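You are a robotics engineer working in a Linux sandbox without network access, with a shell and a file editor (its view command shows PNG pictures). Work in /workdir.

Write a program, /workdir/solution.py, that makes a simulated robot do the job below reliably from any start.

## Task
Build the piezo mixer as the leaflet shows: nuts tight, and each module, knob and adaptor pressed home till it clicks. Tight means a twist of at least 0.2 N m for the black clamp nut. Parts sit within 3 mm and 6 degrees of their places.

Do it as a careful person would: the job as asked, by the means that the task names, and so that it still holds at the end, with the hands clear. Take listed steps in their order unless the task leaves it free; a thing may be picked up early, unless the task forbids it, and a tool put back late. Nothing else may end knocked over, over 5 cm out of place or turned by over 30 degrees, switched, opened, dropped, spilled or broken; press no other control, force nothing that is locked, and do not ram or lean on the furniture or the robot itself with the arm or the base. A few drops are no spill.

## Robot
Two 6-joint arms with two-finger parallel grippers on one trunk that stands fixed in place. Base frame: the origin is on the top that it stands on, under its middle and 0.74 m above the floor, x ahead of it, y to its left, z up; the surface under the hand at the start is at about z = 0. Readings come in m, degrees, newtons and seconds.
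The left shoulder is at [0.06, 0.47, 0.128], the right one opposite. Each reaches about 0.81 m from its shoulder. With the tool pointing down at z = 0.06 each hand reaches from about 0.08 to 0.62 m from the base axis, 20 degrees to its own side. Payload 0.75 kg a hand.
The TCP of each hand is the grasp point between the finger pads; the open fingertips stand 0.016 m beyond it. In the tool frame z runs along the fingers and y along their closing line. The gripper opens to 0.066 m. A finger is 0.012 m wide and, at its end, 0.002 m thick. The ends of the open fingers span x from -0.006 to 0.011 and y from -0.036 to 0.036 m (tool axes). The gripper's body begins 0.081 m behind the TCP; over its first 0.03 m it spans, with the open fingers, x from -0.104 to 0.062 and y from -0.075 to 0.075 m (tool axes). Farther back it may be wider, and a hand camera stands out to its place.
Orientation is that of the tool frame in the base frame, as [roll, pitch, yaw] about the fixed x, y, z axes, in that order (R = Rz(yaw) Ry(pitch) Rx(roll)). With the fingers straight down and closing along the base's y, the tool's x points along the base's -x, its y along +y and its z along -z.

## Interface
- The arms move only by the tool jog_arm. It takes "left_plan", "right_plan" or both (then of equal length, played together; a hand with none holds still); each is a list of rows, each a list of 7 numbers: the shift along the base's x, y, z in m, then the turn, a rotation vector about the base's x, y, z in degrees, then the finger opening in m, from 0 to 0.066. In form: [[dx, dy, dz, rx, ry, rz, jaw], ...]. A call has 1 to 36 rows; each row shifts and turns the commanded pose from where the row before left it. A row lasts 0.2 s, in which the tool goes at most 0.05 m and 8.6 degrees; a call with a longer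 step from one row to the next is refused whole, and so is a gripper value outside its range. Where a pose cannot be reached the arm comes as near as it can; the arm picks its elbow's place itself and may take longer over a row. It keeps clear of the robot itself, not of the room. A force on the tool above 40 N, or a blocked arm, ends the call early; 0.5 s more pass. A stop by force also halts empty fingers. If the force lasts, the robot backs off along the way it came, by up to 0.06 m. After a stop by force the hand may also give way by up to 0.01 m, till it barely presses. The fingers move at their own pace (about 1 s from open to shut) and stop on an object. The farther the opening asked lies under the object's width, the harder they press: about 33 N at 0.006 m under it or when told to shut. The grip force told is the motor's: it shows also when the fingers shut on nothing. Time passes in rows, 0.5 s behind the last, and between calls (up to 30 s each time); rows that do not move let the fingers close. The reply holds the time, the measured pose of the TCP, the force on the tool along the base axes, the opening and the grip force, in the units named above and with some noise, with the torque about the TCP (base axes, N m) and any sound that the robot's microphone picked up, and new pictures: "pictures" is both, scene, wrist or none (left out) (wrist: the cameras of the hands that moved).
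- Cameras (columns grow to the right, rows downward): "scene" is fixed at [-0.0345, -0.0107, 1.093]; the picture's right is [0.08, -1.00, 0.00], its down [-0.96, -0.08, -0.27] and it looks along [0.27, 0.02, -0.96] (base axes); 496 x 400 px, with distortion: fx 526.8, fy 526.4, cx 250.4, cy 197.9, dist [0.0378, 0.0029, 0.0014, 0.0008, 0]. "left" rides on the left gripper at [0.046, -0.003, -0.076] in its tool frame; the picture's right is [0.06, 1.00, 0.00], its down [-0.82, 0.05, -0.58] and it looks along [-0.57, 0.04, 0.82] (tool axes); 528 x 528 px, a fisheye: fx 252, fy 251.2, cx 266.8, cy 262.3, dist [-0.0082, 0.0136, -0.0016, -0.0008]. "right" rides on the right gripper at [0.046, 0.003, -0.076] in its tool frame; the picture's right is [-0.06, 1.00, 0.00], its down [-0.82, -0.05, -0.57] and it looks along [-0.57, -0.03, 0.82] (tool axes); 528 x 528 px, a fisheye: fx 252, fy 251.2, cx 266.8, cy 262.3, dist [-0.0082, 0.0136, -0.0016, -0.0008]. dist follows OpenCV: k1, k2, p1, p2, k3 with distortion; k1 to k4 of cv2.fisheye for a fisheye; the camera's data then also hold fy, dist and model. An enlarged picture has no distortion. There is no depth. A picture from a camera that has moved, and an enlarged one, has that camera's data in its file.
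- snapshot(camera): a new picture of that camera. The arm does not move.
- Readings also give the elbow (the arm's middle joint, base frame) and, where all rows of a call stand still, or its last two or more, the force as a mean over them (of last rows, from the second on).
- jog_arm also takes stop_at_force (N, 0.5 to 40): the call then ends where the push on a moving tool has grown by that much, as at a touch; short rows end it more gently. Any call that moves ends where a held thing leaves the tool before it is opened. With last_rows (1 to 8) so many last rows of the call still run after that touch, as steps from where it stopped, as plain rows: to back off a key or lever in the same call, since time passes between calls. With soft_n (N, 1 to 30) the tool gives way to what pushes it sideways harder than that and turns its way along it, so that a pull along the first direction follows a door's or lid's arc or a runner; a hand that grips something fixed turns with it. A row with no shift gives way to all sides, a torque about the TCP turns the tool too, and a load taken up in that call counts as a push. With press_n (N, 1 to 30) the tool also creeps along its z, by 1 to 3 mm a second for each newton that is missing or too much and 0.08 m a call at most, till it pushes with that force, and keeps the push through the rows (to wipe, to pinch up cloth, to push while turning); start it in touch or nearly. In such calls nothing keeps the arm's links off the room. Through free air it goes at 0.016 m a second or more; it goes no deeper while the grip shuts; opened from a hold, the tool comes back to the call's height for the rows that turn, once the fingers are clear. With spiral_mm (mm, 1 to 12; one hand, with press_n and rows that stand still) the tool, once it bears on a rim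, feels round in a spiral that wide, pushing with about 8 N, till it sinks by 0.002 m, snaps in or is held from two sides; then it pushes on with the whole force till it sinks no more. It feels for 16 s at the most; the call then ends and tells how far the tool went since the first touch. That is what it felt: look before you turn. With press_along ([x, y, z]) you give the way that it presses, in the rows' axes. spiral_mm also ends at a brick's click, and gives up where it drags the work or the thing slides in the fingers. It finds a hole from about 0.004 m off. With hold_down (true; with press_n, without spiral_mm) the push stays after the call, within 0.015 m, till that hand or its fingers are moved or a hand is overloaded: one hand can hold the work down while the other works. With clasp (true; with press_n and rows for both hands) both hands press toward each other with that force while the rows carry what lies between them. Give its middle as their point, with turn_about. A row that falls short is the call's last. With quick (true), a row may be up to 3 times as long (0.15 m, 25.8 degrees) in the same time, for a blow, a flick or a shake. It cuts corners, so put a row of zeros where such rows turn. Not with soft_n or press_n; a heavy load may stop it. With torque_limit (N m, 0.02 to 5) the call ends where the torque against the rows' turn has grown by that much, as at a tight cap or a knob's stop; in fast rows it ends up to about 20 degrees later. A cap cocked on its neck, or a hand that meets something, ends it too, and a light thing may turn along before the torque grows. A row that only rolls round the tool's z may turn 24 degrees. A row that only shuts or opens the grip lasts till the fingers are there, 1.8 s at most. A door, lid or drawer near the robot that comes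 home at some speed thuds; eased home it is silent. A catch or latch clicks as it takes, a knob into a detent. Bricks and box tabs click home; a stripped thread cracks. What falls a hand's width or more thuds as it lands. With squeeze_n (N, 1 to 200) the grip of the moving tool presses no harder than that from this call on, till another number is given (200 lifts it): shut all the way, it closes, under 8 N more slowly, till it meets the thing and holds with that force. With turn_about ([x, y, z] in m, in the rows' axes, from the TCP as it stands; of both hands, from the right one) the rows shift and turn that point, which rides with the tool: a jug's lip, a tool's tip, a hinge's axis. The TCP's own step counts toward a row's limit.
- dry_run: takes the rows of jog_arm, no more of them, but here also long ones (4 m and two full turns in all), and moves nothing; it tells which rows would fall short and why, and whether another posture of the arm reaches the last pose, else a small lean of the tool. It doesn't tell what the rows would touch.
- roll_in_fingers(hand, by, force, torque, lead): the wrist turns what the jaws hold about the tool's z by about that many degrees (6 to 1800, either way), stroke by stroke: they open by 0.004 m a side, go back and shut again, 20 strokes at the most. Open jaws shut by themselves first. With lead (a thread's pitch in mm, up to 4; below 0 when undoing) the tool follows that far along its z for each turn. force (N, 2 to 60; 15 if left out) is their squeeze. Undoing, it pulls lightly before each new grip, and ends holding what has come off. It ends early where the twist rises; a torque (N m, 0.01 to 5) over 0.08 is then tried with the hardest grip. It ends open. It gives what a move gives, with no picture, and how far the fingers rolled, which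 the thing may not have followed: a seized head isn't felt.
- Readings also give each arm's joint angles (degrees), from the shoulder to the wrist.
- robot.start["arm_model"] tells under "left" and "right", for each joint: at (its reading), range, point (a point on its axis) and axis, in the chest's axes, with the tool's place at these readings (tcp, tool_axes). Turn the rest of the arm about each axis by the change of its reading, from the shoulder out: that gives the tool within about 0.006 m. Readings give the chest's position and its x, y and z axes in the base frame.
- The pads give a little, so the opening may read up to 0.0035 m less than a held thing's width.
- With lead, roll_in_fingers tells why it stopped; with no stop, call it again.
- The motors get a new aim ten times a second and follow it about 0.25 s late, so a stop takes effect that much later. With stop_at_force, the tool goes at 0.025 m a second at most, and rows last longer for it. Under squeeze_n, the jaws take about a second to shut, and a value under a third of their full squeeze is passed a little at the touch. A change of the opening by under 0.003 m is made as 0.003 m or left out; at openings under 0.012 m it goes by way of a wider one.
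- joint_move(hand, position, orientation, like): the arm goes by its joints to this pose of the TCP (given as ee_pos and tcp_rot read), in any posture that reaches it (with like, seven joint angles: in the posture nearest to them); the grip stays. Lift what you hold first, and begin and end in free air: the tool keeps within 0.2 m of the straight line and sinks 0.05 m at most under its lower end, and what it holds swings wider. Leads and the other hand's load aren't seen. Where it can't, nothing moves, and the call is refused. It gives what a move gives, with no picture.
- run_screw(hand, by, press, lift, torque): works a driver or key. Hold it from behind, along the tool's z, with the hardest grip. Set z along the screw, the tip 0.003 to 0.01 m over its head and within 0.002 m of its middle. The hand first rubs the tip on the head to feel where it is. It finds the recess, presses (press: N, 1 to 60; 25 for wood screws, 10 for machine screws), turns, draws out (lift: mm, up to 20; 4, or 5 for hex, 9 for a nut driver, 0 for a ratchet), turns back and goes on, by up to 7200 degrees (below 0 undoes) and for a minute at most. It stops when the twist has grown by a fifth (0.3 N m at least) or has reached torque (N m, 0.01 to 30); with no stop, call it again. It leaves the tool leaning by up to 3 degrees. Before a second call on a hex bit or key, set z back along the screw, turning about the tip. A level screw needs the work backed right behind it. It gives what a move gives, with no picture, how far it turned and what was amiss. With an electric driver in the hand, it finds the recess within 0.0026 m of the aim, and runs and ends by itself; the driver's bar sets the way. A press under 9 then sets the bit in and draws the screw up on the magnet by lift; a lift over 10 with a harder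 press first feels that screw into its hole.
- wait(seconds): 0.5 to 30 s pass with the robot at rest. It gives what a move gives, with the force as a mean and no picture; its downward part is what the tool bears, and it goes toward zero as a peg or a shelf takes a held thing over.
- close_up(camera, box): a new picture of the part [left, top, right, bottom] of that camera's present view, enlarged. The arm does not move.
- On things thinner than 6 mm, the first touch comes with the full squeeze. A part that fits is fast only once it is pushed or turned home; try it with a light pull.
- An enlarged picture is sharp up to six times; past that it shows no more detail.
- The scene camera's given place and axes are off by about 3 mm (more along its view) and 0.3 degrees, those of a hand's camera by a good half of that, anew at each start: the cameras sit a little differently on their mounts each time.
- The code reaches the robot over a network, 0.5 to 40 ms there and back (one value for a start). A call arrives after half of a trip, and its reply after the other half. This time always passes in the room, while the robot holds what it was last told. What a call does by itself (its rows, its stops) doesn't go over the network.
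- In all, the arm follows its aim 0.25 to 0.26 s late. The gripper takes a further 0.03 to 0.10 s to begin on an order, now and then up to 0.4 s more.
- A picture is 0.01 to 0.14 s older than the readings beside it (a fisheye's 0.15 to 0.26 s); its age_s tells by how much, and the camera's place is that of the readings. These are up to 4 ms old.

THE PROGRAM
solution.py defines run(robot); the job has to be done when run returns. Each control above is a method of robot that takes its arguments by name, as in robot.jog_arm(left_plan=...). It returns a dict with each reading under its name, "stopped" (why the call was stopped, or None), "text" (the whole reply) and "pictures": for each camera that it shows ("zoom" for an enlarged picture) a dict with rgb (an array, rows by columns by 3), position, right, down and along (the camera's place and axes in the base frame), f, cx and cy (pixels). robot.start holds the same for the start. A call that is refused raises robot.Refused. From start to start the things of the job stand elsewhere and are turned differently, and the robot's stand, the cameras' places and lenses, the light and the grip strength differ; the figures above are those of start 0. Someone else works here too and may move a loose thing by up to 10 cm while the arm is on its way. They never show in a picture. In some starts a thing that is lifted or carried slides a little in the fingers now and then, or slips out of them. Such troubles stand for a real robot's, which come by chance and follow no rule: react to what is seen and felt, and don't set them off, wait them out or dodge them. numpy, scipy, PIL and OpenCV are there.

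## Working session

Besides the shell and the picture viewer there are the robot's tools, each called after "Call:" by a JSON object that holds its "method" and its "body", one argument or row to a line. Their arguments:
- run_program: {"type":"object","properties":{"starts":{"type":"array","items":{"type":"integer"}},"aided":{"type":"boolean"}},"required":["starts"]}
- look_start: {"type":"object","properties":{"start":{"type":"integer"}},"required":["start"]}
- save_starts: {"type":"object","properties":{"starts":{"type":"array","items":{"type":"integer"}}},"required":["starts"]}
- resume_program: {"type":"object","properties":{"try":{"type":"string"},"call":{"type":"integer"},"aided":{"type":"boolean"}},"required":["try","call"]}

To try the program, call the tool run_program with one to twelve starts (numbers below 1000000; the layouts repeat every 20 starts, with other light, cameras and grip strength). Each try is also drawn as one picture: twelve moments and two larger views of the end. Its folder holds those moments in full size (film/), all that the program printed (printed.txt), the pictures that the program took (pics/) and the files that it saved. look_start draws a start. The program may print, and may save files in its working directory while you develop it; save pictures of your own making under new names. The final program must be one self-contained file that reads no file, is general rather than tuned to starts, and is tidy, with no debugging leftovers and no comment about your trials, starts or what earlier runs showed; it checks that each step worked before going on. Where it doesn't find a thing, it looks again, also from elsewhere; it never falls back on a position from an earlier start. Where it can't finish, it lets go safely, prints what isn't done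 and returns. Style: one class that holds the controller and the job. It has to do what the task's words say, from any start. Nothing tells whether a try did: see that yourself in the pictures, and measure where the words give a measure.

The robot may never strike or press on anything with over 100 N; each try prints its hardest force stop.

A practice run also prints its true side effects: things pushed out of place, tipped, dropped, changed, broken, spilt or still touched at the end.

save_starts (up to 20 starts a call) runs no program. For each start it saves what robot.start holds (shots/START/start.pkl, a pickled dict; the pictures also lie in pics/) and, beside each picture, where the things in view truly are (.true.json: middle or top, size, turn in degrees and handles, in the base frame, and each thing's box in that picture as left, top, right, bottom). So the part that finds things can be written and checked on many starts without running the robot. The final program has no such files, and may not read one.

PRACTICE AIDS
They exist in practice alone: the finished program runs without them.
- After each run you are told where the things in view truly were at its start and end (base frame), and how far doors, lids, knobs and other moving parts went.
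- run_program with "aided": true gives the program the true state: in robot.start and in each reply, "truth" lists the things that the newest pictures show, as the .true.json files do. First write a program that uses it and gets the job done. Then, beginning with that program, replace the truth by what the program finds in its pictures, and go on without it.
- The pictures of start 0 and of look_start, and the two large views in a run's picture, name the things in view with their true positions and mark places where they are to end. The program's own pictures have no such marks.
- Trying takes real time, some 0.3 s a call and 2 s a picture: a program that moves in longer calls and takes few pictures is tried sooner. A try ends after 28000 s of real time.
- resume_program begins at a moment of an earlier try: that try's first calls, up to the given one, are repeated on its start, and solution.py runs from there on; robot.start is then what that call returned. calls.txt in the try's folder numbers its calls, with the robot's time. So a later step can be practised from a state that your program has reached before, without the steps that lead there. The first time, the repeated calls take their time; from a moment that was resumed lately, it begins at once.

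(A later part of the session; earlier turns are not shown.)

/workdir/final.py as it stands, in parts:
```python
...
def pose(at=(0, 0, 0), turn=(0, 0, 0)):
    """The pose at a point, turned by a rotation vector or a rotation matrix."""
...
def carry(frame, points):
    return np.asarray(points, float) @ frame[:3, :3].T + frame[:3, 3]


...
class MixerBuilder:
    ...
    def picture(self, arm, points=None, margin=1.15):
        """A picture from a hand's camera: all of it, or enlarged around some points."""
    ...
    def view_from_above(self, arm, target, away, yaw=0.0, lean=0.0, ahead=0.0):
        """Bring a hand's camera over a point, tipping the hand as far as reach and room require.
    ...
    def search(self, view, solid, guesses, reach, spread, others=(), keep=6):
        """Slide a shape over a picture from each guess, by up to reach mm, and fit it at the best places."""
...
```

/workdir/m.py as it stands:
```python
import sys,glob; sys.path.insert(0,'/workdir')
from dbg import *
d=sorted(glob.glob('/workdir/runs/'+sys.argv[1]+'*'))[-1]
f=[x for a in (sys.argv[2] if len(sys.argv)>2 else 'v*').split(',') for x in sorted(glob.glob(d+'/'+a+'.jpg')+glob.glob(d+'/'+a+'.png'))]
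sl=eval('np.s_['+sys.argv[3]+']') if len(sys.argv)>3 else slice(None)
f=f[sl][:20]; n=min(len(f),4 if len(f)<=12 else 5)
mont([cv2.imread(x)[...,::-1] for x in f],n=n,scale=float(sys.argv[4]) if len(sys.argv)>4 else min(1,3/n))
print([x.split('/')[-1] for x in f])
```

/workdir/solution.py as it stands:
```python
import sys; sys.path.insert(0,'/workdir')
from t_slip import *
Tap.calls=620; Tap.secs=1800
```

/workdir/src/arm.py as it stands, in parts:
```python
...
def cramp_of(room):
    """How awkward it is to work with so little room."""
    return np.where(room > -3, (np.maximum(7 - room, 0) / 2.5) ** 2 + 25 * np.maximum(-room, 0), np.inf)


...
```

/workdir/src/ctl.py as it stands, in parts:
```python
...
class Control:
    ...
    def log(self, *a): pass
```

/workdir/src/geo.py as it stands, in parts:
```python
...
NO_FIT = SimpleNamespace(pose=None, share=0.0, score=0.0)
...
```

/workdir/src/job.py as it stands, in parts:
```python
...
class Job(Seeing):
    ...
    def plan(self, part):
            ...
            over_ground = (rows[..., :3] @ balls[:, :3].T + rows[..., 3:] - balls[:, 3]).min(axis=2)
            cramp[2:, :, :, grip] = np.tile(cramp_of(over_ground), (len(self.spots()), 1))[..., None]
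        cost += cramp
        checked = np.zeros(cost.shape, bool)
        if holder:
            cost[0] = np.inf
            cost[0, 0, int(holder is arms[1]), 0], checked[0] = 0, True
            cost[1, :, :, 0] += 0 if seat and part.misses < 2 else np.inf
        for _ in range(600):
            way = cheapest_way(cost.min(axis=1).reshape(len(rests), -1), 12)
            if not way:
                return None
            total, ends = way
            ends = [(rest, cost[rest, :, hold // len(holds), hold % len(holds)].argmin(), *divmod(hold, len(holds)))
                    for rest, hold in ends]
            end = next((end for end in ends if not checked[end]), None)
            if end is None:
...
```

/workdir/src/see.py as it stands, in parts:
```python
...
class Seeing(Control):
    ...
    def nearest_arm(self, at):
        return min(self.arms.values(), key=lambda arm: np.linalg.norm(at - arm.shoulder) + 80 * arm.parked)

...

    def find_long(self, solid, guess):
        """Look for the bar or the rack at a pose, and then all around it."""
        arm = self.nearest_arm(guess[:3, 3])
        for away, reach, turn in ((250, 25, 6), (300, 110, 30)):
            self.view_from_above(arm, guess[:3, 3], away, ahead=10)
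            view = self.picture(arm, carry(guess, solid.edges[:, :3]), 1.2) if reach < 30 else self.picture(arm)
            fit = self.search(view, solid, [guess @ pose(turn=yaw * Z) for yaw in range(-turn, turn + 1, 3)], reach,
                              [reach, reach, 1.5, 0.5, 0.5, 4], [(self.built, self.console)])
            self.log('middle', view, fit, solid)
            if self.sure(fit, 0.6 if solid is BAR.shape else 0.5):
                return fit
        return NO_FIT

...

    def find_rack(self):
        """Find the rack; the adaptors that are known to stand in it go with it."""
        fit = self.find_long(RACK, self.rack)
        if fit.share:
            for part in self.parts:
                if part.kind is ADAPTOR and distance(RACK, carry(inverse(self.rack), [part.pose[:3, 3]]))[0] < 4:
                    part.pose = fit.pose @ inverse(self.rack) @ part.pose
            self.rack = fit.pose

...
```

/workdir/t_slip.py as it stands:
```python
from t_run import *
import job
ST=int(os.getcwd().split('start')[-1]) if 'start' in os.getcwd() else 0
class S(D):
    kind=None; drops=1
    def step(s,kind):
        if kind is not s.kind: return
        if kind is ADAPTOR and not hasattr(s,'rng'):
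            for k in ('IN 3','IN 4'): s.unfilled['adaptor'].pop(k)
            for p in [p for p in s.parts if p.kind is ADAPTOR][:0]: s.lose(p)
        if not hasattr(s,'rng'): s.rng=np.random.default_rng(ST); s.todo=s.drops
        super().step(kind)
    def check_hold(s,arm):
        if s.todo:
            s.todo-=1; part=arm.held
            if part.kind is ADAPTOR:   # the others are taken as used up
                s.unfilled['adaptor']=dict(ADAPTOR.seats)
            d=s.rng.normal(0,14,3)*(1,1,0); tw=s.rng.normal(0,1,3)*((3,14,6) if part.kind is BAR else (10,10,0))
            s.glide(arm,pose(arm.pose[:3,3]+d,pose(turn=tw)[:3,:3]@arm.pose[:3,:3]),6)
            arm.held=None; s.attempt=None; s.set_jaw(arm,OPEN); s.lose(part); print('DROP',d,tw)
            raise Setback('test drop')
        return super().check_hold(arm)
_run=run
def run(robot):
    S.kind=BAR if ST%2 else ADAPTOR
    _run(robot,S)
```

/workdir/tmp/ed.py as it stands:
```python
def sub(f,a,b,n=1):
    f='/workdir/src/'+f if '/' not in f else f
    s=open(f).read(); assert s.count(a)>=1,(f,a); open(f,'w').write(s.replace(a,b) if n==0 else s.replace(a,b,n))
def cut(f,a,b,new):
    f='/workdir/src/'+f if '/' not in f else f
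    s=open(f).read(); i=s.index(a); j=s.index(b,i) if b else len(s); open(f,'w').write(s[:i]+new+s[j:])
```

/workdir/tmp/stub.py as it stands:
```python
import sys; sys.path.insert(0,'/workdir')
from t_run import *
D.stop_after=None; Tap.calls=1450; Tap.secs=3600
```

Call:
{"method": "run_program", "body": {
  "starts": [221,223,224,229,230,232,237,234],
  "aided": true
}}

```text
start 221: the program ran to its end; ended at 573 s after 205 calls; force stops 0; side effects: none; picture: runs/041_start221/film.png
truly, at the start (base frame, m): locking bar middle [0.398, 0.01, 0.021], turned -90.0 degrees; red module middle [0.365, 0.334, 0.025], turned 104.0 degrees; yellow module middle [0.321, -0.155, 0.032], turned -94.0 degrees; green module middle [0.32, 0.245, 0.032], turned -88.0 degrees; blue module middle [0.321, -0.22, 0.032], turned -90.0 degrees; white module middle [0.342, 0.175, 0.025], turned -79.0 degrees; red gain knob middle [0.251, 0.202, 0.018], turned -157.0 degrees; yellow gain knob middle [0.265, 0.287, 0.018], turned 91.0 degrees; green gain knob middle [0.121, -0.194, 0.018], turned -93.0 degrees; blue gain knob middle [0.13, 0.275, 0.018], turned 21.0 degrees; white master knob middle [0.189, -0.202, 0.018], turned 99.0 degrees; gold jack adaptor middle [0.149, 0.076, 0.041], turned -88.0 degrees; gold jack adaptor middle [0.149, 0.032, 0.041], turned -89.0 degrees; gold jack adaptor middle [0.149, -0.012, 0.041], turned -91.0 degrees; gold jack adaptor middle [0.149, -0.056, 0.041], turned -91.0 degrees; black clamp nut middle [0.411, -0.274, 0.016], turned 110.0 degrees
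truly, at the end (base frame, m): locking bar middle [0.331, 0.01, 0.055], turned -90.0 degrees; red module middle [0.365, 0.334, 0.025], turned 104.0 degrees; yellow module middle [0.321, -0.155, 0.032], turned -94.0 degrees; green module middle [0.32, 0.245, 0.032], turned -88.0 degrees; blue module middle [0.321, -0.22, 0.032], turned -90.0 degrees; white module middle [0.342, 0.175, 0.025], turned -79.0 degrees; red gain knob middle [0.251, 0.202, 0.018], turned -157.0 degrees; yellow gain knob middle [0.265, 0.287, 0.018], turned 91.0 degrees; green gain knob middle [0.121, -0.194, 0.018], turned -93.0 degrees; blue gain knob middle [0.13, 0.275, 0.018], turned 21.0 degrees; white master knob middle [0.189, -0.202, 0.018], turned 99.0 degrees; gold jack adaptor middle [0.149, 0.076, 0.041], turned -88.0 degrees; gold jack adaptor middle [0.149, 0.032, 0.041], turned -89.0 degrees; gold jack adaptor middle [0.149, -0.012, 0.041], turned -91.0 degrees; gold jack adaptor middle [0.149, -0.056, 0.041], turned -91.0 degrees; black clamp nut middle [0.411, -0.274, 0.016], turned 110.0 degrees
Trying again: test drop.
Not done: module (red, yellow, green, blue, white); clamp nut (left, right); knob (red, yellow, green, blue, white); adaptor (IN 1, IN 2, IN 3, IN 4)
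end calls 205 t 573 cpu 66 rss 166 left {'module': ['red', 'yellow', 'green', 'blue', 'white'], 'clamp nut': ['left', 'right'], 'knob': ['red', 'yellow', 'green', 'blue', 'white'], 'adaptor': ['IN 1', 'IN 2', 'IN 3', 'IN 4']}

start 223: the program ran to its end; ended at 876 s after 307 calls; force stops 0; side effects: none; picture: runs/041_start223/film.png
truly, at the start (base frame, m): locking bar middle [0.498, -0.04, 0.021], turned -90.0 degrees; red module middle [0.461, 0.283, 0.025], turned 43.0 degrees; yellow module middle [0.421, -0.205, 0.032], turned -94.0 degrees; green module middle [0.42, 0.195, 0.032], turned -88.0 degrees; blue module middle [0.491, -0.313, 0.025], turned -67.0 degrees; white module middle [0.42, 0.13, 0.032], turned -86.0 degrees; red gain knob middle [0.298, 0.141, 0.018], turned 58.0 degrees; yellow gain knob middle [0.161, 0.232, 0.009], turned -79.0 degrees; green gain knob middle [0.26, -0.438, 0.009], turned 114.0 degrees; blue gain knob middle [0.274, 0.259, 0.018], turned 125.0 degrees; white master knob middle [0.257, -0.308, 0.018], turned 118.0 degrees; gold jack adaptor middle [0.249, 0.026, 0.041], turned -88.0 degrees; gold jack adaptor middle [0.249, -0.018, 0.041], turned -89.0 degrees; gold jack adaptor middle [0.249, -0.062, 0.041], turned -91.0 degrees; gold jack adaptor middle [0.249, -0.106, 0.041], turned -91.0 degrees; black clamp nut middle [0.51, -0.217, 0.016], turned -16.0 degrees
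truly, at the end (base frame, m): locking bar middle [0.476, -0.148, 0.015], turned -87.0 degrees; red module middle [0.461, 0.283, 0.025], turned 43.0 degrees; yellow module middle [0.421, -0.205, 0.032], turned -94.0 degrees; green module middle [0.42, 0.195, 0.032], turned -88.0 degrees; blue module middle [0.491, -0.313, 0.025], turned -67.0 degrees; white module middle [0.42, 0.13, 0.032], turned -86.0 degrees; red gain knob middle [0.298, 0.141, 0.018], turned 58.0 degrees; yellow gain knob middle [0.161, 0.232, 0.009], turned -79.0 degrees; green gain knob middle [0.26, -0.438, 0.009], turned 114.0 degrees; blue gain knob middle [0.274, 0.259, 0.018], turned 125.0 degrees; white master knob middle [0.257, -0.308, 0.018], turned 118.0 degrees; gold jack adaptor middle [0.249, 0.026, 0.041], turned -88.0 degrees; gold jack adaptor middle [0.249, -0.018, 0.041], turned -89.0 degrees; gold jack adaptor middle [0.249, -0.062, 0.041], turned -91.0 degrees; gold jack adaptor middle [0.249, -0.106, 0.041], turned -91.0 degrees; black clamp nut middle [0.51, -0.217, 0.016], turned -16.0 degrees
Trying again: test drop.
Trying again: no hand can get at the locking bar.
Trying again: no hand can get at the locking bar.
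Trying again: no hand can get at the locking bar.
Trying again: no hand can get at the locking bar.
Trying again: no hand can get at the locking bar.
Trying again: the fingers did not close well on the locking bar.
Trying again: the locking bar is not where it had been.
Trying again: no hand can get at the locking bar.
Trying again: no hand can get at the locking bar.
Trying again: the right hand stopped: stopped in row 16 (right hand): the arm was blocked; the commanded pose is now the measured one.
Trying again: the right hand stopped: out of reach.
end calls 307 t 876 cpu 121 rss 184 left {'module': ['red', 'yellow', 'green', 'blue', 'white'], 'locking bar': ['only'], 'clamp nut': ['left', 'right'], 'knob': ['red', 'yellow', 'green', 'blue', 'white'], 'adaptor': ['IN 1', 'IN 2', 'IN 3', 'IN 4']}

start 224: the program ran to its end; ended at 1802 s after 596 calls; force stops 0; side effects: none; picture: runs/041_start224/film.png
truly, at the start (base frame, m): locking bar middle [0.448, -0.04, 0.021], turned -90.0 degrees; red module middle [0.426, 0.324, 0.016], turned 80.0 degrees; yellow module middle [0.371, -0.205, 0.032], turned -94.0 degrees; green module middle [0.37, 0.195, 0.032], turned -88.0 degrees; blue module middle [0.371, -0.27, 0.032], turned -90.0 degrees; white module middle [0.37, 0.13, 0.032], turned -86.0 degrees; red gain knob middle [0.255, 0.357, 0.009], turned 178.0 degrees; yellow gain knob middle [0.31, 0.324, 0.009], turned -54.0 degrees; green gain knob middle [0.192, -0.232, 0.018], turned -42.0 degrees; blue gain knob middle [0.221, 0.262, 0.018], turned 10.0 degrees; white master knob middle [0.335, -0.313, 0.018], turned 120.0 degrees; gold jack adaptor middle [0.199, 0.026, 0.041], turned -88.0 degrees; gold jack adaptor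 middle [0.199, -0.018, 0.041], turned -89.0 degrees; gold jack adaptor middle [0.199, -0.062, 0.041], turned -91.0 degrees; gold jack adaptor middle [0.199, -0.106, 0.041], turned -91.0 degrees; black clamp nut middle [0.427, -0.344, 0.016], turned 59.0 degrees
truly, at the end (base frame, m): locking bar middle [0.448, -0.04, 0.021], turned -90.0 degrees; red module middle [0.426, 0.324, 0.016], turned 80.0 degrees; yellow module middle [0.371, -0.205, 0.032], turned -94.0 degrees; green module middle [0.37, 0.195, 0.032], turned -88.0 degrees; blue module middle [0.371, -0.27, 0.032], turned -90.0 degrees; white module middle [0.37, 0.13, 0.032], turned -86.0 degrees; red gain knob middle [0.255, 0.357, 0.009], turned 178.0 degrees; yellow gain knob middle [0.31, 0.324, 0.009], turned -54.0 degrees; green gain knob middle [0.192, -0.232, 0.018], turned -42.0 degrees; blue gain knob middle [0.221, 0.262, 0.018], turned 10.0 degrees; white master knob middle [0.335, -0.313, 0.018], turned 120.0 degrees; gold jack adaptor middle [0.271, 0.032, 0.052], turned -73.0 degrees; gold jack adaptor middle [0.219, 0.052, 0.016], turned 177.0 degrees; gold jack adaptor middle [0.271, -0.076, 0.052], turned -103.0 degrees; gold jack adaptor middle [0.271, -0.04, 0.052], turned -107.0 degrees; black clamp nut middle [0.427, -0.344, 0.016], turned 59.0 degrees
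Trying again: test drop.
Giving up: CAP
end calls 596 t 1802 cpu 235 rss 181 left {'module': ['red', 'yellow', 'green', 'blue', 'white'], 'locking bar': ['only'], 'clamp nut': ['left', 'right'], 'knob': ['red', 'yellow', 'green', 'blue', 'white'], 'adaptor': ['IN 2']}

start 229: the program ran to its end; ended at 851 s after 279 calls; force stops 0; side effects: none; picture: runs/041_start229/film.png
truly, at the start (base frame, m): locking bar middle [0.448, -0.04, 0.021], turned -90.0 degrees; red module middle [0.37, 0.26, 0.032], turned -86.0 degrees; yellow module middle [0.414, -0.243, 0.025], turned -4.0 degrees; green module middle [0.37, 0.195, 0.032], turned -88.0 degrees; blue module middle [0.377, -0.417, 0.016], turned 42.0 degrees; white module middle [0.413, 0.33, 0.016], turned -74.0 degrees; red gain knob middle [0.206, 0.174, 0.018], turned -174.0 degrees; yellow gain knob middle [0.33, 0.118, 0.018], turned -134.0 degrees; green gain knob middle [0.259, -0.422, 0.009], turned -134.0 degrees; blue gain knob middle [0.207, 0.356, 0.009], turned 169.0 degrees; white master knob middle [0.232, -0.269, 0.018], turned -166.0 degrees; gold jack adaptor middle [0.199, 0.026, 0.041], turned -88.0 degrees; gold jack adaptor middle [0.199, -0.018, 0.041], turned -89.0 degrees; gold jack adaptor middle [0.199, -0.062, 0.041], turned -91.0 degrees; gold jack adaptor middle [0.199, -0.106, 0.041], turned -91.0 degrees; black clamp nut middle [0.359, -0.216, 0.016], turned 42.0 degrees
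truly, at the end (base frame, m): locking bar middle [0.381, -0.04, 0.055], turned -90.0 degrees; red module middle [0.371, 0.26, 0.032], turned -86.0 degrees; yellow module middle [0.414, -0.243, 0.025], turned -4.0 degrees; green module middle [0.371, 0.195, 0.032], turned -88.0 degrees; blue module middle [0.377, -0.417, 0.016], turned 42.0 degrees; white module middle [0.413, 0.33, 0.016], turned -74.0 degrees; red gain knob middle [0.206, 0.174, 0.018], turned -174.0 degrees; yellow gain knob middle [0.33, 0.118, 0.018], turned -134.0 degrees; green gain knob middle [0.259, -0.422, 0.009], turned -134.0 degrees; blue gain knob middle [0.207, 0.356, 0.009], turned 169.0 degrees; white master knob middle [0.232, -0.269, 0.018], turned -166.0 degrees; gold jack adaptor middle [0.199, 0.026, 0.041], turned -88.0 degrees; gold jack adaptor middle [0.199, -0.018, 0.041], turned -89.0 degrees; gold jack adaptor middle [0.199, -0.062, 0.041], turned -91.0 degrees; gold jack adaptor middle [0.199, -0.106, 0.041], turned -91.0 degrees; black clamp nut middle [0.359, -0.216, 0.016], turned 42.0 degrees
Trying again: test drop.
Trying again: no hand can get at the locking bar.
Not done: module (red, yellow, green, blue, white); clamp nut (left, right); knob (red, yellow, green, blue, white); adaptor (IN 1, IN 2, IN 3, IN 4)
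end calls 279 t 851 cpu 106 rss 166 left {'module': ['red', 'yellow', 'green', 'blue', 'white'], 'clamp nut': ['left', 'right'], 'knob': ['red', 'yellow', 'green', 'blue', 'white'], 'adaptor': ['IN 1', 'IN 2', 'IN 3', 'IN 4']}

start 230: the program ran to its end; ended at 1802 s after 611 calls; force stops 0; side effects: none; picture: runs/041_start230/film.png
truly, at the start (base frame, m): locking bar middle [0.398, 0.01, 0.021], turned -90.0 degrees; red module middle [0.312, 0.323, 0.025], turned -143.0 degrees; yellow module middle [0.321, -0.155, 0.032], turned -94.0 degrees; green module middle [0.32, 0.245, 0.032], turned -88.0 degrees; blue module middle [0.322, -0.291, 0.025], turned -13.0 degrees; white module middle [0.32, 0.18, 0.032], turned -86.0 degrees; red gain knob middle [0.148, 0.214, 0.018], turned 74.0 degrees; yellow gain knob middle [0.201, 0.229, 0.018], turned -77.0 degrees; green gain knob middle [0.186, -0.374, 0.009], turned 71.0 degrees; blue gain knob middle [0.05, 0.225, 0.009], turned 110.0 degrees; white master knob middle [0.234, -0.27, 0.018], turned -114.0 degrees; gold jack adaptor middle [0.149, 0.076, 0.041], turned -88.0 degrees; gold jack adaptor middle [0.149, 0.032, 0.041], turned -89.0 degrees; gold jack adaptor middle [0.149, -0.012, 0.041], turned -91.0 degrees; gold jack adaptor middle [0.149, -0.056, 0.041], turned -91.0 degrees; black clamp nut middle [0.408, -0.325, 0.016], turned 78.0 degrees
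truly, at the end (base frame, m): locking bar middle [0.398, 0.01, 0.021], turned -90.0 degrees; red module middle [0.312, 0.323, 0.025], turned -143.0 degrees; yellow module middle [0.321, -0.155, 0.032], turned -94.0 degrees; green module middle [0.32, 0.245, 0.032], turned -88.0 degrees; blue module middle [0.322, -0.291, 0.025], turned -13.0 degrees; white module middle [0.32, 0.18, 0.032], turned -86.0 degrees; red gain knob middle [0.148, 0.214, 0.018], turned 74.0 degrees; yellow gain knob middle [0.201, 0.229, 0.018], turned -77.0 degrees; green gain knob middle [0.186, -0.374, 0.009], turned 71.0 degrees; blue gain knob middle [0.05, 0.225, 0.009], turned 110.0 degrees; white master knob middle [0.234, -0.27, 0.018], turned -114.0 degrees; gold jack adaptor middle [0.221, 0.082, 0.052], turned -85.0 degrees; gold jack adaptor middle [0.221, 0.046, 0.052], turned -99.0 degrees; gold jack adaptor middle [0.221, -0.026, 0.052], turned -95.0 degrees; gold jack adaptor middle [0.152, -0.085, 0.03], turned 85.0 degrees; black clamp nut middle [0.408, -0.325, 0.016], turned 78.0 degrees
Trying again: test drop.
Giving up: CAP
end calls 611 t 1802 cpu 248 rss 196 left {'module': ['red', 'yellow', 'green', 'blue', 'white'], 'locking bar': ['only'], 'clamp nut': ['left', 'right'], 'knob': ['red', 'yellow', 'green', 'blue', 'white'], 'adaptor': ['IN 3']}

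start 232: the program ran to its end; ended at 1801 s after 576 calls; force stops 0; side effects: none; picture: runs/041_start232/film.png
truly, at the start (base frame, m): locking bar middle [0.448, -0.04, 0.021], turned -90.0 degrees; red module middle [0.416, 0.34, 0.016], turned -149.0 degrees; yellow module middle [0.371, -0.205, 0.032], turned -94.0 degrees; green module middle [0.37, 0.195, 0.032], turned -88.0 degrees; blue module middle [0.396, -0.403, 0.016], turned -92.0 degrees; white module middle [0.37, 0.13, 0.032], turned -86.0 degrees; red gain knob middle [0.25, 0.119, 0.018], turned -176.0 degrees; yellow gain knob middle [0.175, 0.247, 0.018], turned -125.0 degrees; green gain knob middle [0.24, -0.291, 0.018], turned -120.0 degrees; blue gain knob middle [0.314, 0.364, 0.009], turned -179.0 degrees; white master knob middle [0.332, -0.322, 0.018], turned 4.0 degrees; gold jack adaptor middle [0.199, 0.026, 0.041], turned -88.0 degrees; gold jack adaptor middle [0.199, -0.018, 0.041], turned -89.0 degrees; gold jack adaptor middle [0.199, -0.062, 0.041], turned -91.0 degrees; gold jack adaptor middle [0.199, -0.106, 0.041], turned -91.0 degrees; black clamp nut middle [0.405, -0.303, 0.016], turned 25.0 degrees
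truly, at the end (base frame, m): locking bar middle [0.448, -0.04, 0.021], turned -90.0 degrees; red module middle [0.416, 0.34, 0.016], turned -149.0 degrees; yellow module middle [0.371, -0.205, 0.032], turned -94.0 degrees; green module middle [0.37, 0.195, 0.032], turned -88.0 degrees; blue module middle [0.396, -0.403, 0.016], turned -92.0 degrees; white module middle [0.37, 0.13, 0.032], turned -86.0 degrees; red gain knob middle [0.25, 0.119, 0.018], turned -176.0 degrees; yellow gain knob middle [0.175, 0.247, 0.018], turned -125.0 degrees; blue gain knob middle [0.314, 0.364, 0.009], turned -179.0 degrees; white master knob middle [0.332, -0.322, 0.018], turned 4.0 degrees; gold jack adaptor middle [0.199, 0.026, 0.041], turned -88.0 degrees; gold jack adaptor middle [0.223, -0.03, 0.016], turned -10.0 degrees; gold jack adaptor middle [0.271, -0.076, 0.052], turned -98.0 degrees; gold jack adaptor middle [0.271, -0.04, 0.052], turned -100.0 degrees; black clamp nut middle [0.405, -0.303, 0.016], turned 25.0 degrees; black clamp nut middle [0.242, -0.447, 0.007], turned 74.0 degrees
Trying again: test drop.
Giving up: CAP
end calls 576 t 1801 cpu 237 rss 177 left {'module': ['red', 'yellow', 'green', 'blue', 'white'], 'locking bar': ['only'], 'clamp nut': ['left', 'right'], 'knob': ['red', 'yellow', 'green', 'blue', 'white'], 'adaptor': ['IN 1', 'IN 2']}

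start 237: the program ran to its end; ended at 690 s after 252 calls; force stops 0; side effects: none; picture: runs/041_start237/film.png
truly, at the start (base frame, m): locking bar middle [0.448, -0.04, 0.021], turned -90.0 degrees; red module middle [0.37, 0.26, 0.032], turned -86.0 degrees; yellow module middle [0.364, -0.243, 0.025], turned 0.0 degrees; green module middle [0.401, 0.346, 0.016], turned -127.0 degrees; blue module middle [0.473, -0.312, 0.025], turned -133.0 degrees; white module middle [0.356, 0.15, 0.025], turned -110.0 degrees; red gain knob middle [0.272, 0.337, 0.009], turned 104.0 degrees; yellow gain knob middle [0.261, 0.29, 0.018], turned -29.0 degrees; green gain knob middle [0.316, -0.329, 0.018], turned -173.0 degrees; blue gain knob middle [0.259, 0.23, 0.018], turned 23.0 degrees; white master knob middle [0.271, -0.35, 0.018], turned 127.0 degrees; gold jack adaptor middle [0.199, 0.026, 0.041], turned -88.0 degrees; gold jack adaptor middle [0.199, -0.018, 0.041], turned -89.0 degrees; gold jack adaptor middle [0.199, -0.062, 0.041], turned -91.0 degrees; gold jack adaptor middle [0.199, -0.106, 0.041], turned -91.0 degrees; black clamp nut middle [0.382, -0.371, 0.016], turned -124.0 degrees
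truly, at the end (base frame, m): locking bar middle [0.416, -0.055, 0.015], turned -89.0 degrees; red module middle [0.37, 0.26, 0.032], turned -86.0 degrees; yellow module middle [0.364, -0.243, 0.025], turned 0.0 degrees; green module middle [0.401, 0.346, 0.016], turned -127.0 degrees; blue module middle [0.473, -0.312, 0.025], turned -133.0 degrees; white module middle [0.356, 0.15, 0.025], turned -110.0 degrees; red gain knob middle [0.272, 0.337, 0.009], turned 104.0 degrees; yellow gain knob middle [0.261, 0.29, 0.018], turned -29.0 degrees; green gain knob middle [0.316, -0.329, 0.018], turned -173.0 degrees; blue gain knob middle [0.259, 0.23, 0.018], turned 23.0 degrees; white master knob middle [0.271, -0.35, 0.018], turned 127.0 degrees; gold jack adaptor middle [0.199, 0.026, 0.041], turned -88.0 degrees; gold jack adaptor middle [0.199, -0.018, 0.041], turned -89.0 degrees; gold jack adaptor middle [0.199, -0.062, 0.041], turned -91.0 degrees; gold jack adaptor middle [0.199, -0.106, 0.041], turned -91.0 degrees; black clamp nut middle [0.382, -0.371, 0.016], turned -124.0 degrees
Trying again: test drop.
Trying again: no hand can get at the locking bar.
Trying again: no hand can get at the locking bar.
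Trying again: no hand can get at the locking bar.
Trying again: no hand can get at the locking bar.
Trying again: no hand can get at the locking bar.
Trying again: no hand can get at the locking bar.
Trying again: no hand can get at the locking bar.
Trying again: no hand can get at the locking bar.
Trying again: no hand can get at the locking bar.
Trying again: no hand can get at the locking bar.
Trying again: no hand can get at the locking bar.
end calls 252 t 690 cpu 110 rss 165 left {'module': ['red', 'yellow', 'green', 'blue', 'white'], 'locking bar': ['only'], 'clamp nut': ['left', 'right'], 'knob': ['red', 'yellow', 'green', 'blue', 'white'], 'adaptor': ['IN 1', 'IN 2', 'IN 3', 'IN 4']}

start 234: the program ran to its end; ended at 1803 s after 587 calls; force stops 0; side effects: none; picture: runs/041_start234/film.png
truly, at the start (base frame, m): locking bar middle [0.448, 0.01, 0.021], turned -90.0 degrees; red module middle [0.372, 0.384, 0.021], turned 152.0 degrees; yellow module middle [0.371, -0.155, 0.032], turned -94.0 degrees; green module middle [0.37, 0.245, 0.032], turned -88.0 degrees; blue module middle [0.371, -0.22, 0.032], turned -90.0 degrees; white module middle [0.37, 0.18, 0.032], turned -86.0 degrees; red gain knob middle [0.133, 0.225, 0.009], turned 91.0 degrees; yellow gain knob middle [0.203, 0.307, 0.018], turned -100.0 degrees; green gain knob middle [0.288, -0.195, 0.018], turned -70.0 degrees; blue gain knob middle [0.241, 0.224, 0.018], turned -49.0 degrees; white master knob middle [0.202, -0.28, 0.018], turned -128.0 degrees; gold jack adaptor middle [0.199, 0.076, 0.041], turned -88.0 degrees; gold jack adaptor middle [0.199, 0.032, 0.041], turned -89.0 degrees; gold jack adaptor middle [0.199, -0.012, 0.041], turned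 -91.0 degrees; gold jack adaptor middle [0.199, -0.056, 0.041], turned -91.0 degrees; black clamp nut middle [0.277, -0.153, 0.016], turned -114.0 degrees
truly, at the end (base frame, m): locking bar middle [0.448, 0.01, 0.021], turned -90.0 degrees; red module middle [0.372, 0.384, 0.021], turned 152.0 degrees; yellow module middle [0.371, -0.155, 0.032], turned -94.0 degrees; green module middle [0.37, 0.245, 0.032], turned -88.0 degrees; blue module middle [0.371, -0.22, 0.032], turned -90.0 degrees; white module middle [0.37, 0.18, 0.032], turned -86.0 degrees; red gain knob middle [0.133, 0.225, 0.009], turned 91.0 degrees; yellow gain knob middle [0.203, 0.307, 0.018], turned -100.0 degrees; green gain knob middle [0.288, -0.195, 0.018], turned -70.0 degrees; blue gain knob middle [0.241, 0.224, 0.018], turned -49.0 degrees; white master knob middle [0.202, -0.28, 0.018], turned -128.0 degrees; gold jack adaptor middle [0.235, 0.074, 0.016], turned -163.0 degrees; gold jack adaptor middle [0.271, 0.046, 0.052], turned -80.0 degrees; gold jack adaptor middle [0.271, -0.026, 0.052], turned -107.0 degrees; gold jack adaptor middle [0.271, 0.01, 0.052], turned -76.0 degrees; black clamp nut middle [0.414, -0.308, 0.016], turned 88.0 degrees
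Trying again: test drop.
Trying again: no hand can get at the adaptor.
Trying again: no hand can get at the adaptor.
Giving up: CAP
end calls 587 t 1804 cpu 234 rss 189 left {'module': ['red', 'yellow', 'green', 'blue', 'white'], 'locking bar': ['only'], 'clamp nut': ['left', 'right'], 'knob': ['red', 'yellow', 'green', 'blue', 'white'], 'adaptor': ['IN 1']}
```

```bash
cd /workdir && cp tmp/stub.py solution.py; for f in runs/*/log.txt runs/*/printed.txt; do grep -H -B2 "slipped out" $f 2>/dev/null | grep "left the tool" | sed 's/  */ /g' | cut -c1-100; done | sort -u | head -30; grep -l "slipped out" runs/*/log.txt | while read f; do echo $f $(grep -c "] shut" $f) $(awk '/\] shut/{n++} /slipped out/{printf "lift%d:%s ", n, $4}' $f); done; ls runs | wc -l
```

```text
runs/035_start0/log.txt-[294] jog_arm {} stopped in row 7 (left hand): the held thing left the tool;
runs/035_start7/log.txt-[747] jog_arm {} stopped in row 36 (right hand): the held thing left the too
runs/036_start13/log.txt-[1119] jog_arm {} stops so far: 1 | stopped in row 11 (left hand): the held
runs/036_start13/log.txt-[1287] jog_arm {} stops so far: 1 | stopped in row 8 (left hand): the held 
runs/036_start13/log.txt-[1527] jog_arm {} stops so far: 1 | stopped in row 13 (left hand): the held
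runs/036_start13/log.txt-[1589] jog_arm {} stops so far: 1 | stopped in row 9 (left hand): the held 
runs/036_start13/log.txt-[1670] jog_arm {} stops so far: 1 | stopped in row 8 (left hand): the held 
runs/036_start13/log.txt-[1752] jog_arm {} stops so far: 1 | stopped in row 9 (left hand): the held 
runs/036_start13/log.txt-[1807] jog_arm {} stops so far: 1 | stopped in row 10 (left hand): the held
runs/036_start13/log.txt-[1879] jog_arm {} stops so far: 1 | stopped in row 12 (left hand): the held
runs/036_start13/log.txt-[1970] jog_arm {} stops so far: 1 | stopped in row 13 (left hand): the held
runs/038_start207/log.txt-[551] jog_arm {} stops so far: 2 | stopped in row 5 (right hand): the held
runs/038_start208/log.txt-[899] jog_arm {} stopped in row 7 (left hand): the held thing left the too
runs/038_start208/printed.txt-Trying again: the left hand stopped: stopped in row 7 (left hand): the
runs/038_start218/log.txt-[223] jog_arm {} stopped in row 19 (left hand): the held thing left the to
runs/038_start218/log.txt-[442] jog_arm {} stopped in row 12 (right hand): the held thing left the t
runs/038_start218/log.txt-[568] jog_arm {} stopped in row 8 (right hand): the held thing left the to
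runs/039_start232/log.txt-[314] jog_arm {} stopped in row 10 (right hand): the held thing left the t
runs/039_start232/log.txt-[378] jog_arm {} stopped in row 12 (right hand): the held thing left the t
runs/039_start236/log.txt-[158] jog_arm {} stopped in row 13 (left hand): the held thing left the to
runs/035_start0/log.txt 11 lift4:module
runs/035_start7/log.txt 16 lift14:clamp
runs/036_start13/log.txt 14 lift6:clamp lift7:clamp lift8:clamp lift9:clamp lift10:clamp lift11:clamp lift12:clamp lift13:clamp lift14:clamp
runs/038_start207/log.txt 41 lift19:clamp
runs/038_start208/log.txt 48 lift35:clamp
runs/038_start218/log.txt 11 lift2:module lift7:module lift11:locking
runs/039_start232/log.txt 42 lift4:module lift6:module
runs/039_start236/log.txt 42 lift1:module
89
```

```bash
cd /workdir && for s in 223 237 229; do echo "== $s"; awk '/DROP/{f=1} f' runs/041_start$s/log.txt | grep -v "== check\|both\|look\|hunt" | sed 's/  */ /g; s/\[ /[/g' | cut -c1-150 | head -$([ $s = 223 ] && echo 34 || echo 8); done; python m.py 041_start223 'v*middle*' 2>&1 | tail -1; ls runs/041_start223/v*middle* | wc -l
```

```text
== 223
DROP [-1.1 -10.36 -0. ] [-1.3 10.93 3.19]
Trying again: test drop.
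[198] middle 0.59/156 [532.6 -16.2 25.4] tilt 0 yaw 1 d 
Trying again: no hand can get at the locking bar.
[204] middle 0.59/155 [532.7 -15.4 25.4] tilt 0 yaw 1 d 
Trying again: no hand can get at the locking bar.
[210] middle 0.61/176 [532.7 -13.1 24.5] tilt 1 yaw 1 d 
Trying again: no hand can get at the locking bar.
[216] middle 0.55/120 [533.3 -15. 24.4] tilt 1 yaw 1 d 
Trying again: no hand can get at the locking bar.
[222] middle 0.56/121 [533.2 -13.8 24.5] tilt 1 yaw 1 d 
Trying again: no hand can get at the locking bar.
[228] middle 0.63/190 [473.5 -63.6 27.6] tilt 1 yaw 4 d 
[228] move locking bar right w14 tilt 1->0 cost 19 only
[233] near locking bar 0.42/25 [471.7 -62.2 44.8] tilt 3 yaw 5 d [-1.9 1.49 17.25 -1.76 -2.86 0.65]
[238] at [-7.71 -7.15 -24. -1.5 1.53 0.37] F [8.9 8.1 2. ] gap 21.6
[241] shut [-7.98 -7.32 -25.12 -1.4 1.43 0.38] F [9.7 8.5 1.1] gap 0.0
Trying again: the fingers did not close well on the locking bar.
[242] move locking bar right w14 tilt 3->0 cost 14 only
[247] near locking bar 0.39/18 [471.3 -57.3 52.9] tilt 2 yaw 5 d [0.34 4.64 8.23 0.04 1.13 -0.3 ]
Trying again: the locking bar is not where it had been.
[252] middle 0.54/41 [530.6 -34.5 29.3] tilt 1 yaw 1 d 
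Trying again: no hand can get at the locking bar.
[257] middle 0.45/67 [528.1 -19. 28.1] tilt 0 yaw 3 d 
[259] middle 0.40/50 [531.9 -10.5 28.2] tilt 0 yaw 5 d 
[263] socket locking bar 0.42/34 [438.6 -39.7 49.3] tilt 1 yaw 1 d [3.33 0.35 -10.19 0.89 -0.29 -0.22]
[265] socket locking bar 0.41/50 [434.4 -40.1 84.5] tilt 2 yaw 1 d [-0.96 -0.02 25.01 -0.14 2.01 -0.04]
[297] found locking bar 0.61/145 [479.9 -151.4 17.3] tilt 14 yaw 3 d 
[297] found locking bar 0.85/283 [481.5 -152. 14.9] tilt 10 yaw 4 d 
Trying again: no hand can get at the locking bar.
[301] jog_arm {} stops so far: 1 | stopped in row 16 (right hand): the arm was blocked; the commanded pose is now the measured one
Trying again: the right hand stopped: stopped in row 16 (right hand): the arm was blocked; the commanded pose is now the measured one.
[303] jog_arm {} right hand out of reach, approached as far as the arm can: row 1 (row 1: joint 3, 5 at its end (1 is at the shoulder); short by 0.01 
Trying again: the right hand stopped: out of reach.
== 237
DROP [-15.8 6.82 0. ] [-1.01 19.3 -5.18]
Trying again: test drop.
[170] middle 0.40/48 [477.4 -19.9 26.5] tilt 0 yaw 0 d 
[172] middle 0.65/193 [412.8 -56.9 26.2] tilt 0 yaw 1 d 
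Trying again: no hand can get at the locking bar.
[177] middle 0.35/32 [428. -60. 28.1] tilt 1 yaw 0 d 
[179] middle 0.67/219 [412.3 -59. 28.2] tilt 0 yaw 1 d 
Trying again: no hand can get at the locking bar.
== 229
DROP [1.14 8.88 0. ] [1.02 6.57 10.86]
Trying again: test drop.
[190] middle 0.60/161 [483.1 -13.4 25.3] tilt 0 yaw 0 d 
Trying again: no hand can get at the locking bar.
[195] middle 0.42/55 [472.4 -30.2 26.8] tilt 0 yaw -6 d 
[197] middle 0.48/80 [482. 48.7 27.9] tilt 0 yaw 0 d 
[233] found locking bar 0.93/322 [438.9 -39.4 22.2] tilt 2 yaw 10 d 
[233] found locking bar 0.91/199 [437.8 -39.8 22.4] tilt 11 yaw 10 d 
['v0051_middle.jpg', 'v0053_middle.jpg', 'v0198_middle.jpg', 'v0204_middle.jpg', 'v0210_middle.jpg', 'v0216_middle.jpg', 'v0222_middle.jpg', 'v0228_middle.jpg', 'v0252_middle.jpg', 'v0257_middle.jpg', 'v0259_middle.jpg']
11
```

```bash
cd /workdir && python m.py 041_start223 'v0051_middle*,v0198_middle*,v0228_middle*,v0297_found*,v0233_near*' 2>&1 | tail -1
```

```text
['v0051_middle.jpg', 'v0198_middle.jpg', 'v0228_middle.jpg', 'v0297_found29.jpg', 'v0297_found30.jpg', 'v0233_near.jpg']
```

View /workdir/tmp/m.png

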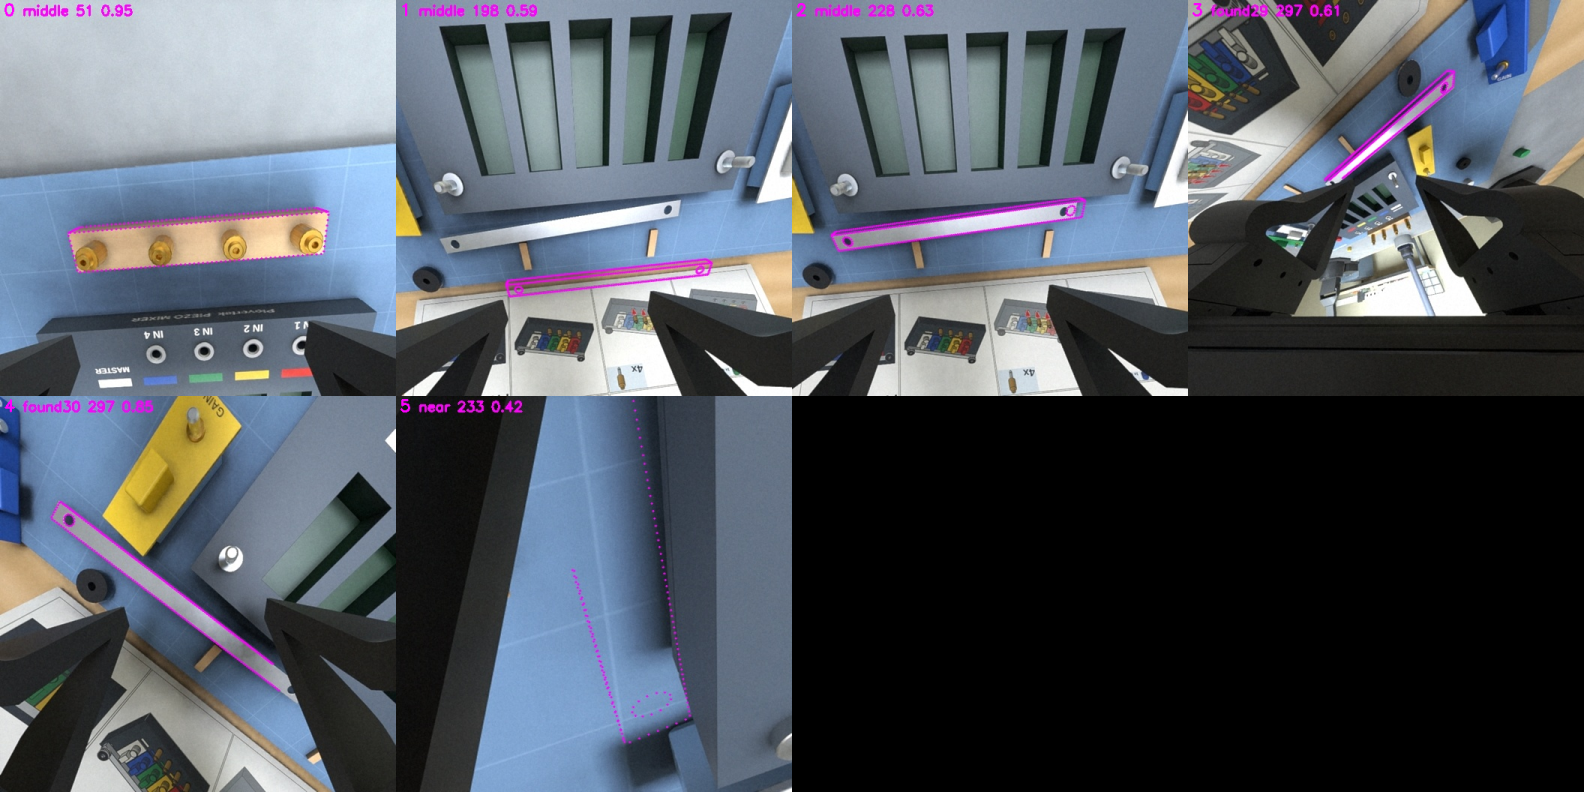

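```bash
cd /workdir && grep -h "middle" runs/03[89]_*/log.txt | awk '{print $3}' | cut -d/ -f1 | sort | tr '\n' ' '; echo; for s in 224 230 232 234; do echo "== $s"; awk '/DROP/{f=1} f' runs/041_start$s/log.txt | grep "hunt\|found\|Trying" | sed 's/  */ /g; s/\[ /[/g' | cut -c1-90 | head -4; done; python - <<'EOF'
import cv2,glob,numpy as np
ims=[]
for s in (224,230,232,234):
    f=sorted(glob.glob(f'/workdir/runs/041_start{s}/v*_hunt.jpg'))[0]; im=cv2.imread(f); ims.append(cv2.resize(im[20:320,114:414],(400,400),interpolation=cv2.INTER_CUBIC))
cv2.imwrite('/workdir/tmp/m.png',np.hstack(ims))
EOF
```

```text
0.32 0.34 0.34 0.34 0.35 0.35 0.35 0.36 0.36 0.36 0.36 0.40 0.53 0.53 0.54 0.54 0.55 0.55 0.56 0.57 0.57 0.59 0.60 0.61 0.70 0.71 0.71 0.72 0.73 0.74 0.74 0.74 0.74 0.75 0.75 0.75 0.76 0.77 0.80 0.81 0.82 0.85 0.85 0.88 0.88 0.89 0.89 0.89 0.90 0.90 0.90 0.91 0.91 0.92 0.92 0.93 0.93 0.93 0.93 0.94 0.94 0.94 0.94 0.95 0.95 0.95 0.95 0.95 0.95 0.95 0.95 0.95 0.95 0.96 0.96 
== 224
Trying again: test drop.
[183] hunt 0.00/0 d 
[288] hunt 0.00/0 d 
[296] hunt 0.00/0 d 
== 230
Trying again: test drop.
[178] hunt 0.00/0 d 
[273] hunt 0.00/0 d 
[282] hunt 0.00/0 d 
== 232
Trying again: test drop.
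[218] hunt 0.00/0 d 
[333] hunt 0.00/0 d 
[339] hunt 0.00/0 d 
== 234
Trying again: test drop.
[161] hunt 0.00/0 d 
[185] found adaptor 0.76/81 [230.9 78.6 13.1] tilt 90 yaw 17 d 
[185] found adaptor 0.74/52 [230.2 79.9 12.6] tilt 87 yaw 18 d 
```

View /workdir/tmp/m.png

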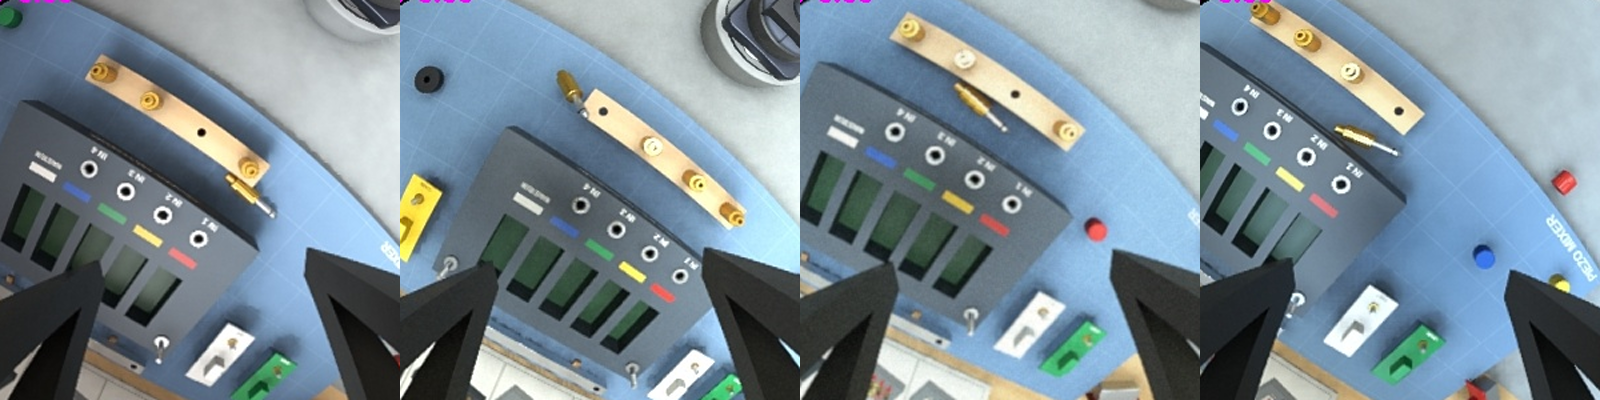

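```bash
cd /workdir && cat > tmp/e2.py <<'EOF'
import sys; sys.path.insert(0,'/workdir/tmp')
from ed import *
sub('arm.py',"np.where(room > -3,","np.where(room > -10,")
sub('job.py',"for _ in range(600):","for _ in range(1500):")
cut('see.py','    def find_long(self','    def find_rack(self','''    def find_long(self, solid, guesses):
        """Look for the bar or the rack at some poses, and then all around them."""
        arm, best = self.nearest_arm(guesses[0][:3, 3]), NO_FIT
        for reach, turn in ((25, 6), (110, 30), (8, 3)):
            if best.share > 0.7 and reach > 8 or not self.view_from_above(arm, guesses[0][:3, 3], 250, ahead=10):
                continue
            view = self.picture(arm, carry(guesses[0], solid.edges[:, :3]), 1.2) if reach < 30 else self.picture(arm)
            turned = [guess @ pose(turn=yaw * Z) for guess in guesses for yaw in range(-turn, turn + 1, 3)]
            fit = self.search(view, solid, turned, reach, [reach, reach, 2, 1, 0.5, 4], [(self.built, self.console)], 12)
            self.log('middle', view, fit, solid)
            best = max(best, fit, key=lambda fit: fit.share)
        return best
''')
EOF
echo skip
```

```text
skip
```

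```bash
cd /workdir && for r in runs/03[89]_* runs/041_*; do grep -h "middle" $r/log.txt | awk '{n=substr($1,2)+0; if(n<70) printf "%s ", substr($3,1,4)}'; echo -n "| "; done; echo; grep -h "middle" runs/038_start218/log.txt | sed 's/  */ /g; s/\[ /[/g' | cut -c1-80 | head -8
```

```text
0.95 0.80 | 0.95 0.71 | 0.96 0.72 | 0.90 0.85 | 0.93 0.74 | 0.93 0.73 | 0.93 0.76 | 0.85 0.71 | 0.95 0.91 | 0.91 0.74 | 0.88 0.88 | 0.92 0.75 | 0.95 0.89 | 0.94 0.70 | 0.94 0.81 | 0.92 0.90 | 0.93 0.75 | 0.95 0.82 | 0.95 0.77 | 0.94 0.75 | 0.90 0.74 | 0.94 0.89 | 0.95 0.89 | 0.95 0.74 | 0.94 0.70 | 0.95 0.81 | 0.95 0.89 | 0.95 0.85 | 0.94 0.78 | 0.93 0.76 | 0.89 0.73 | 0.95 0.87 | 
[55] middle 0.88/368 [201.7 -37.4 37.7] tilt 0 yaw 0 d 
[57] middle 0.88/519 [451.6 -36.1 26. ] tilt 0 yaw 0 d 
[573] middle 0.34/30 [480.7 -15.5 26.2] tilt 0 yaw 3 d 
[575] middle 0.59/154 [486.3 -62. 24.8] tilt 1 yaw 3 d 
[578] middle 0.35/32 [472. -51. 26.3] tilt 0 yaw 3 d 
[580] middle 0.57/141 [486.4 -62.2 24.8] tilt 1 yaw 3 d 
[583] middle 0.35/33 [481.6 -14.6 25.3] tilt 0 yaw 3 d 
[585] middle 0.53/115 [485.8 -53.4 24.9] tilt 1 yaw 3 d 
```

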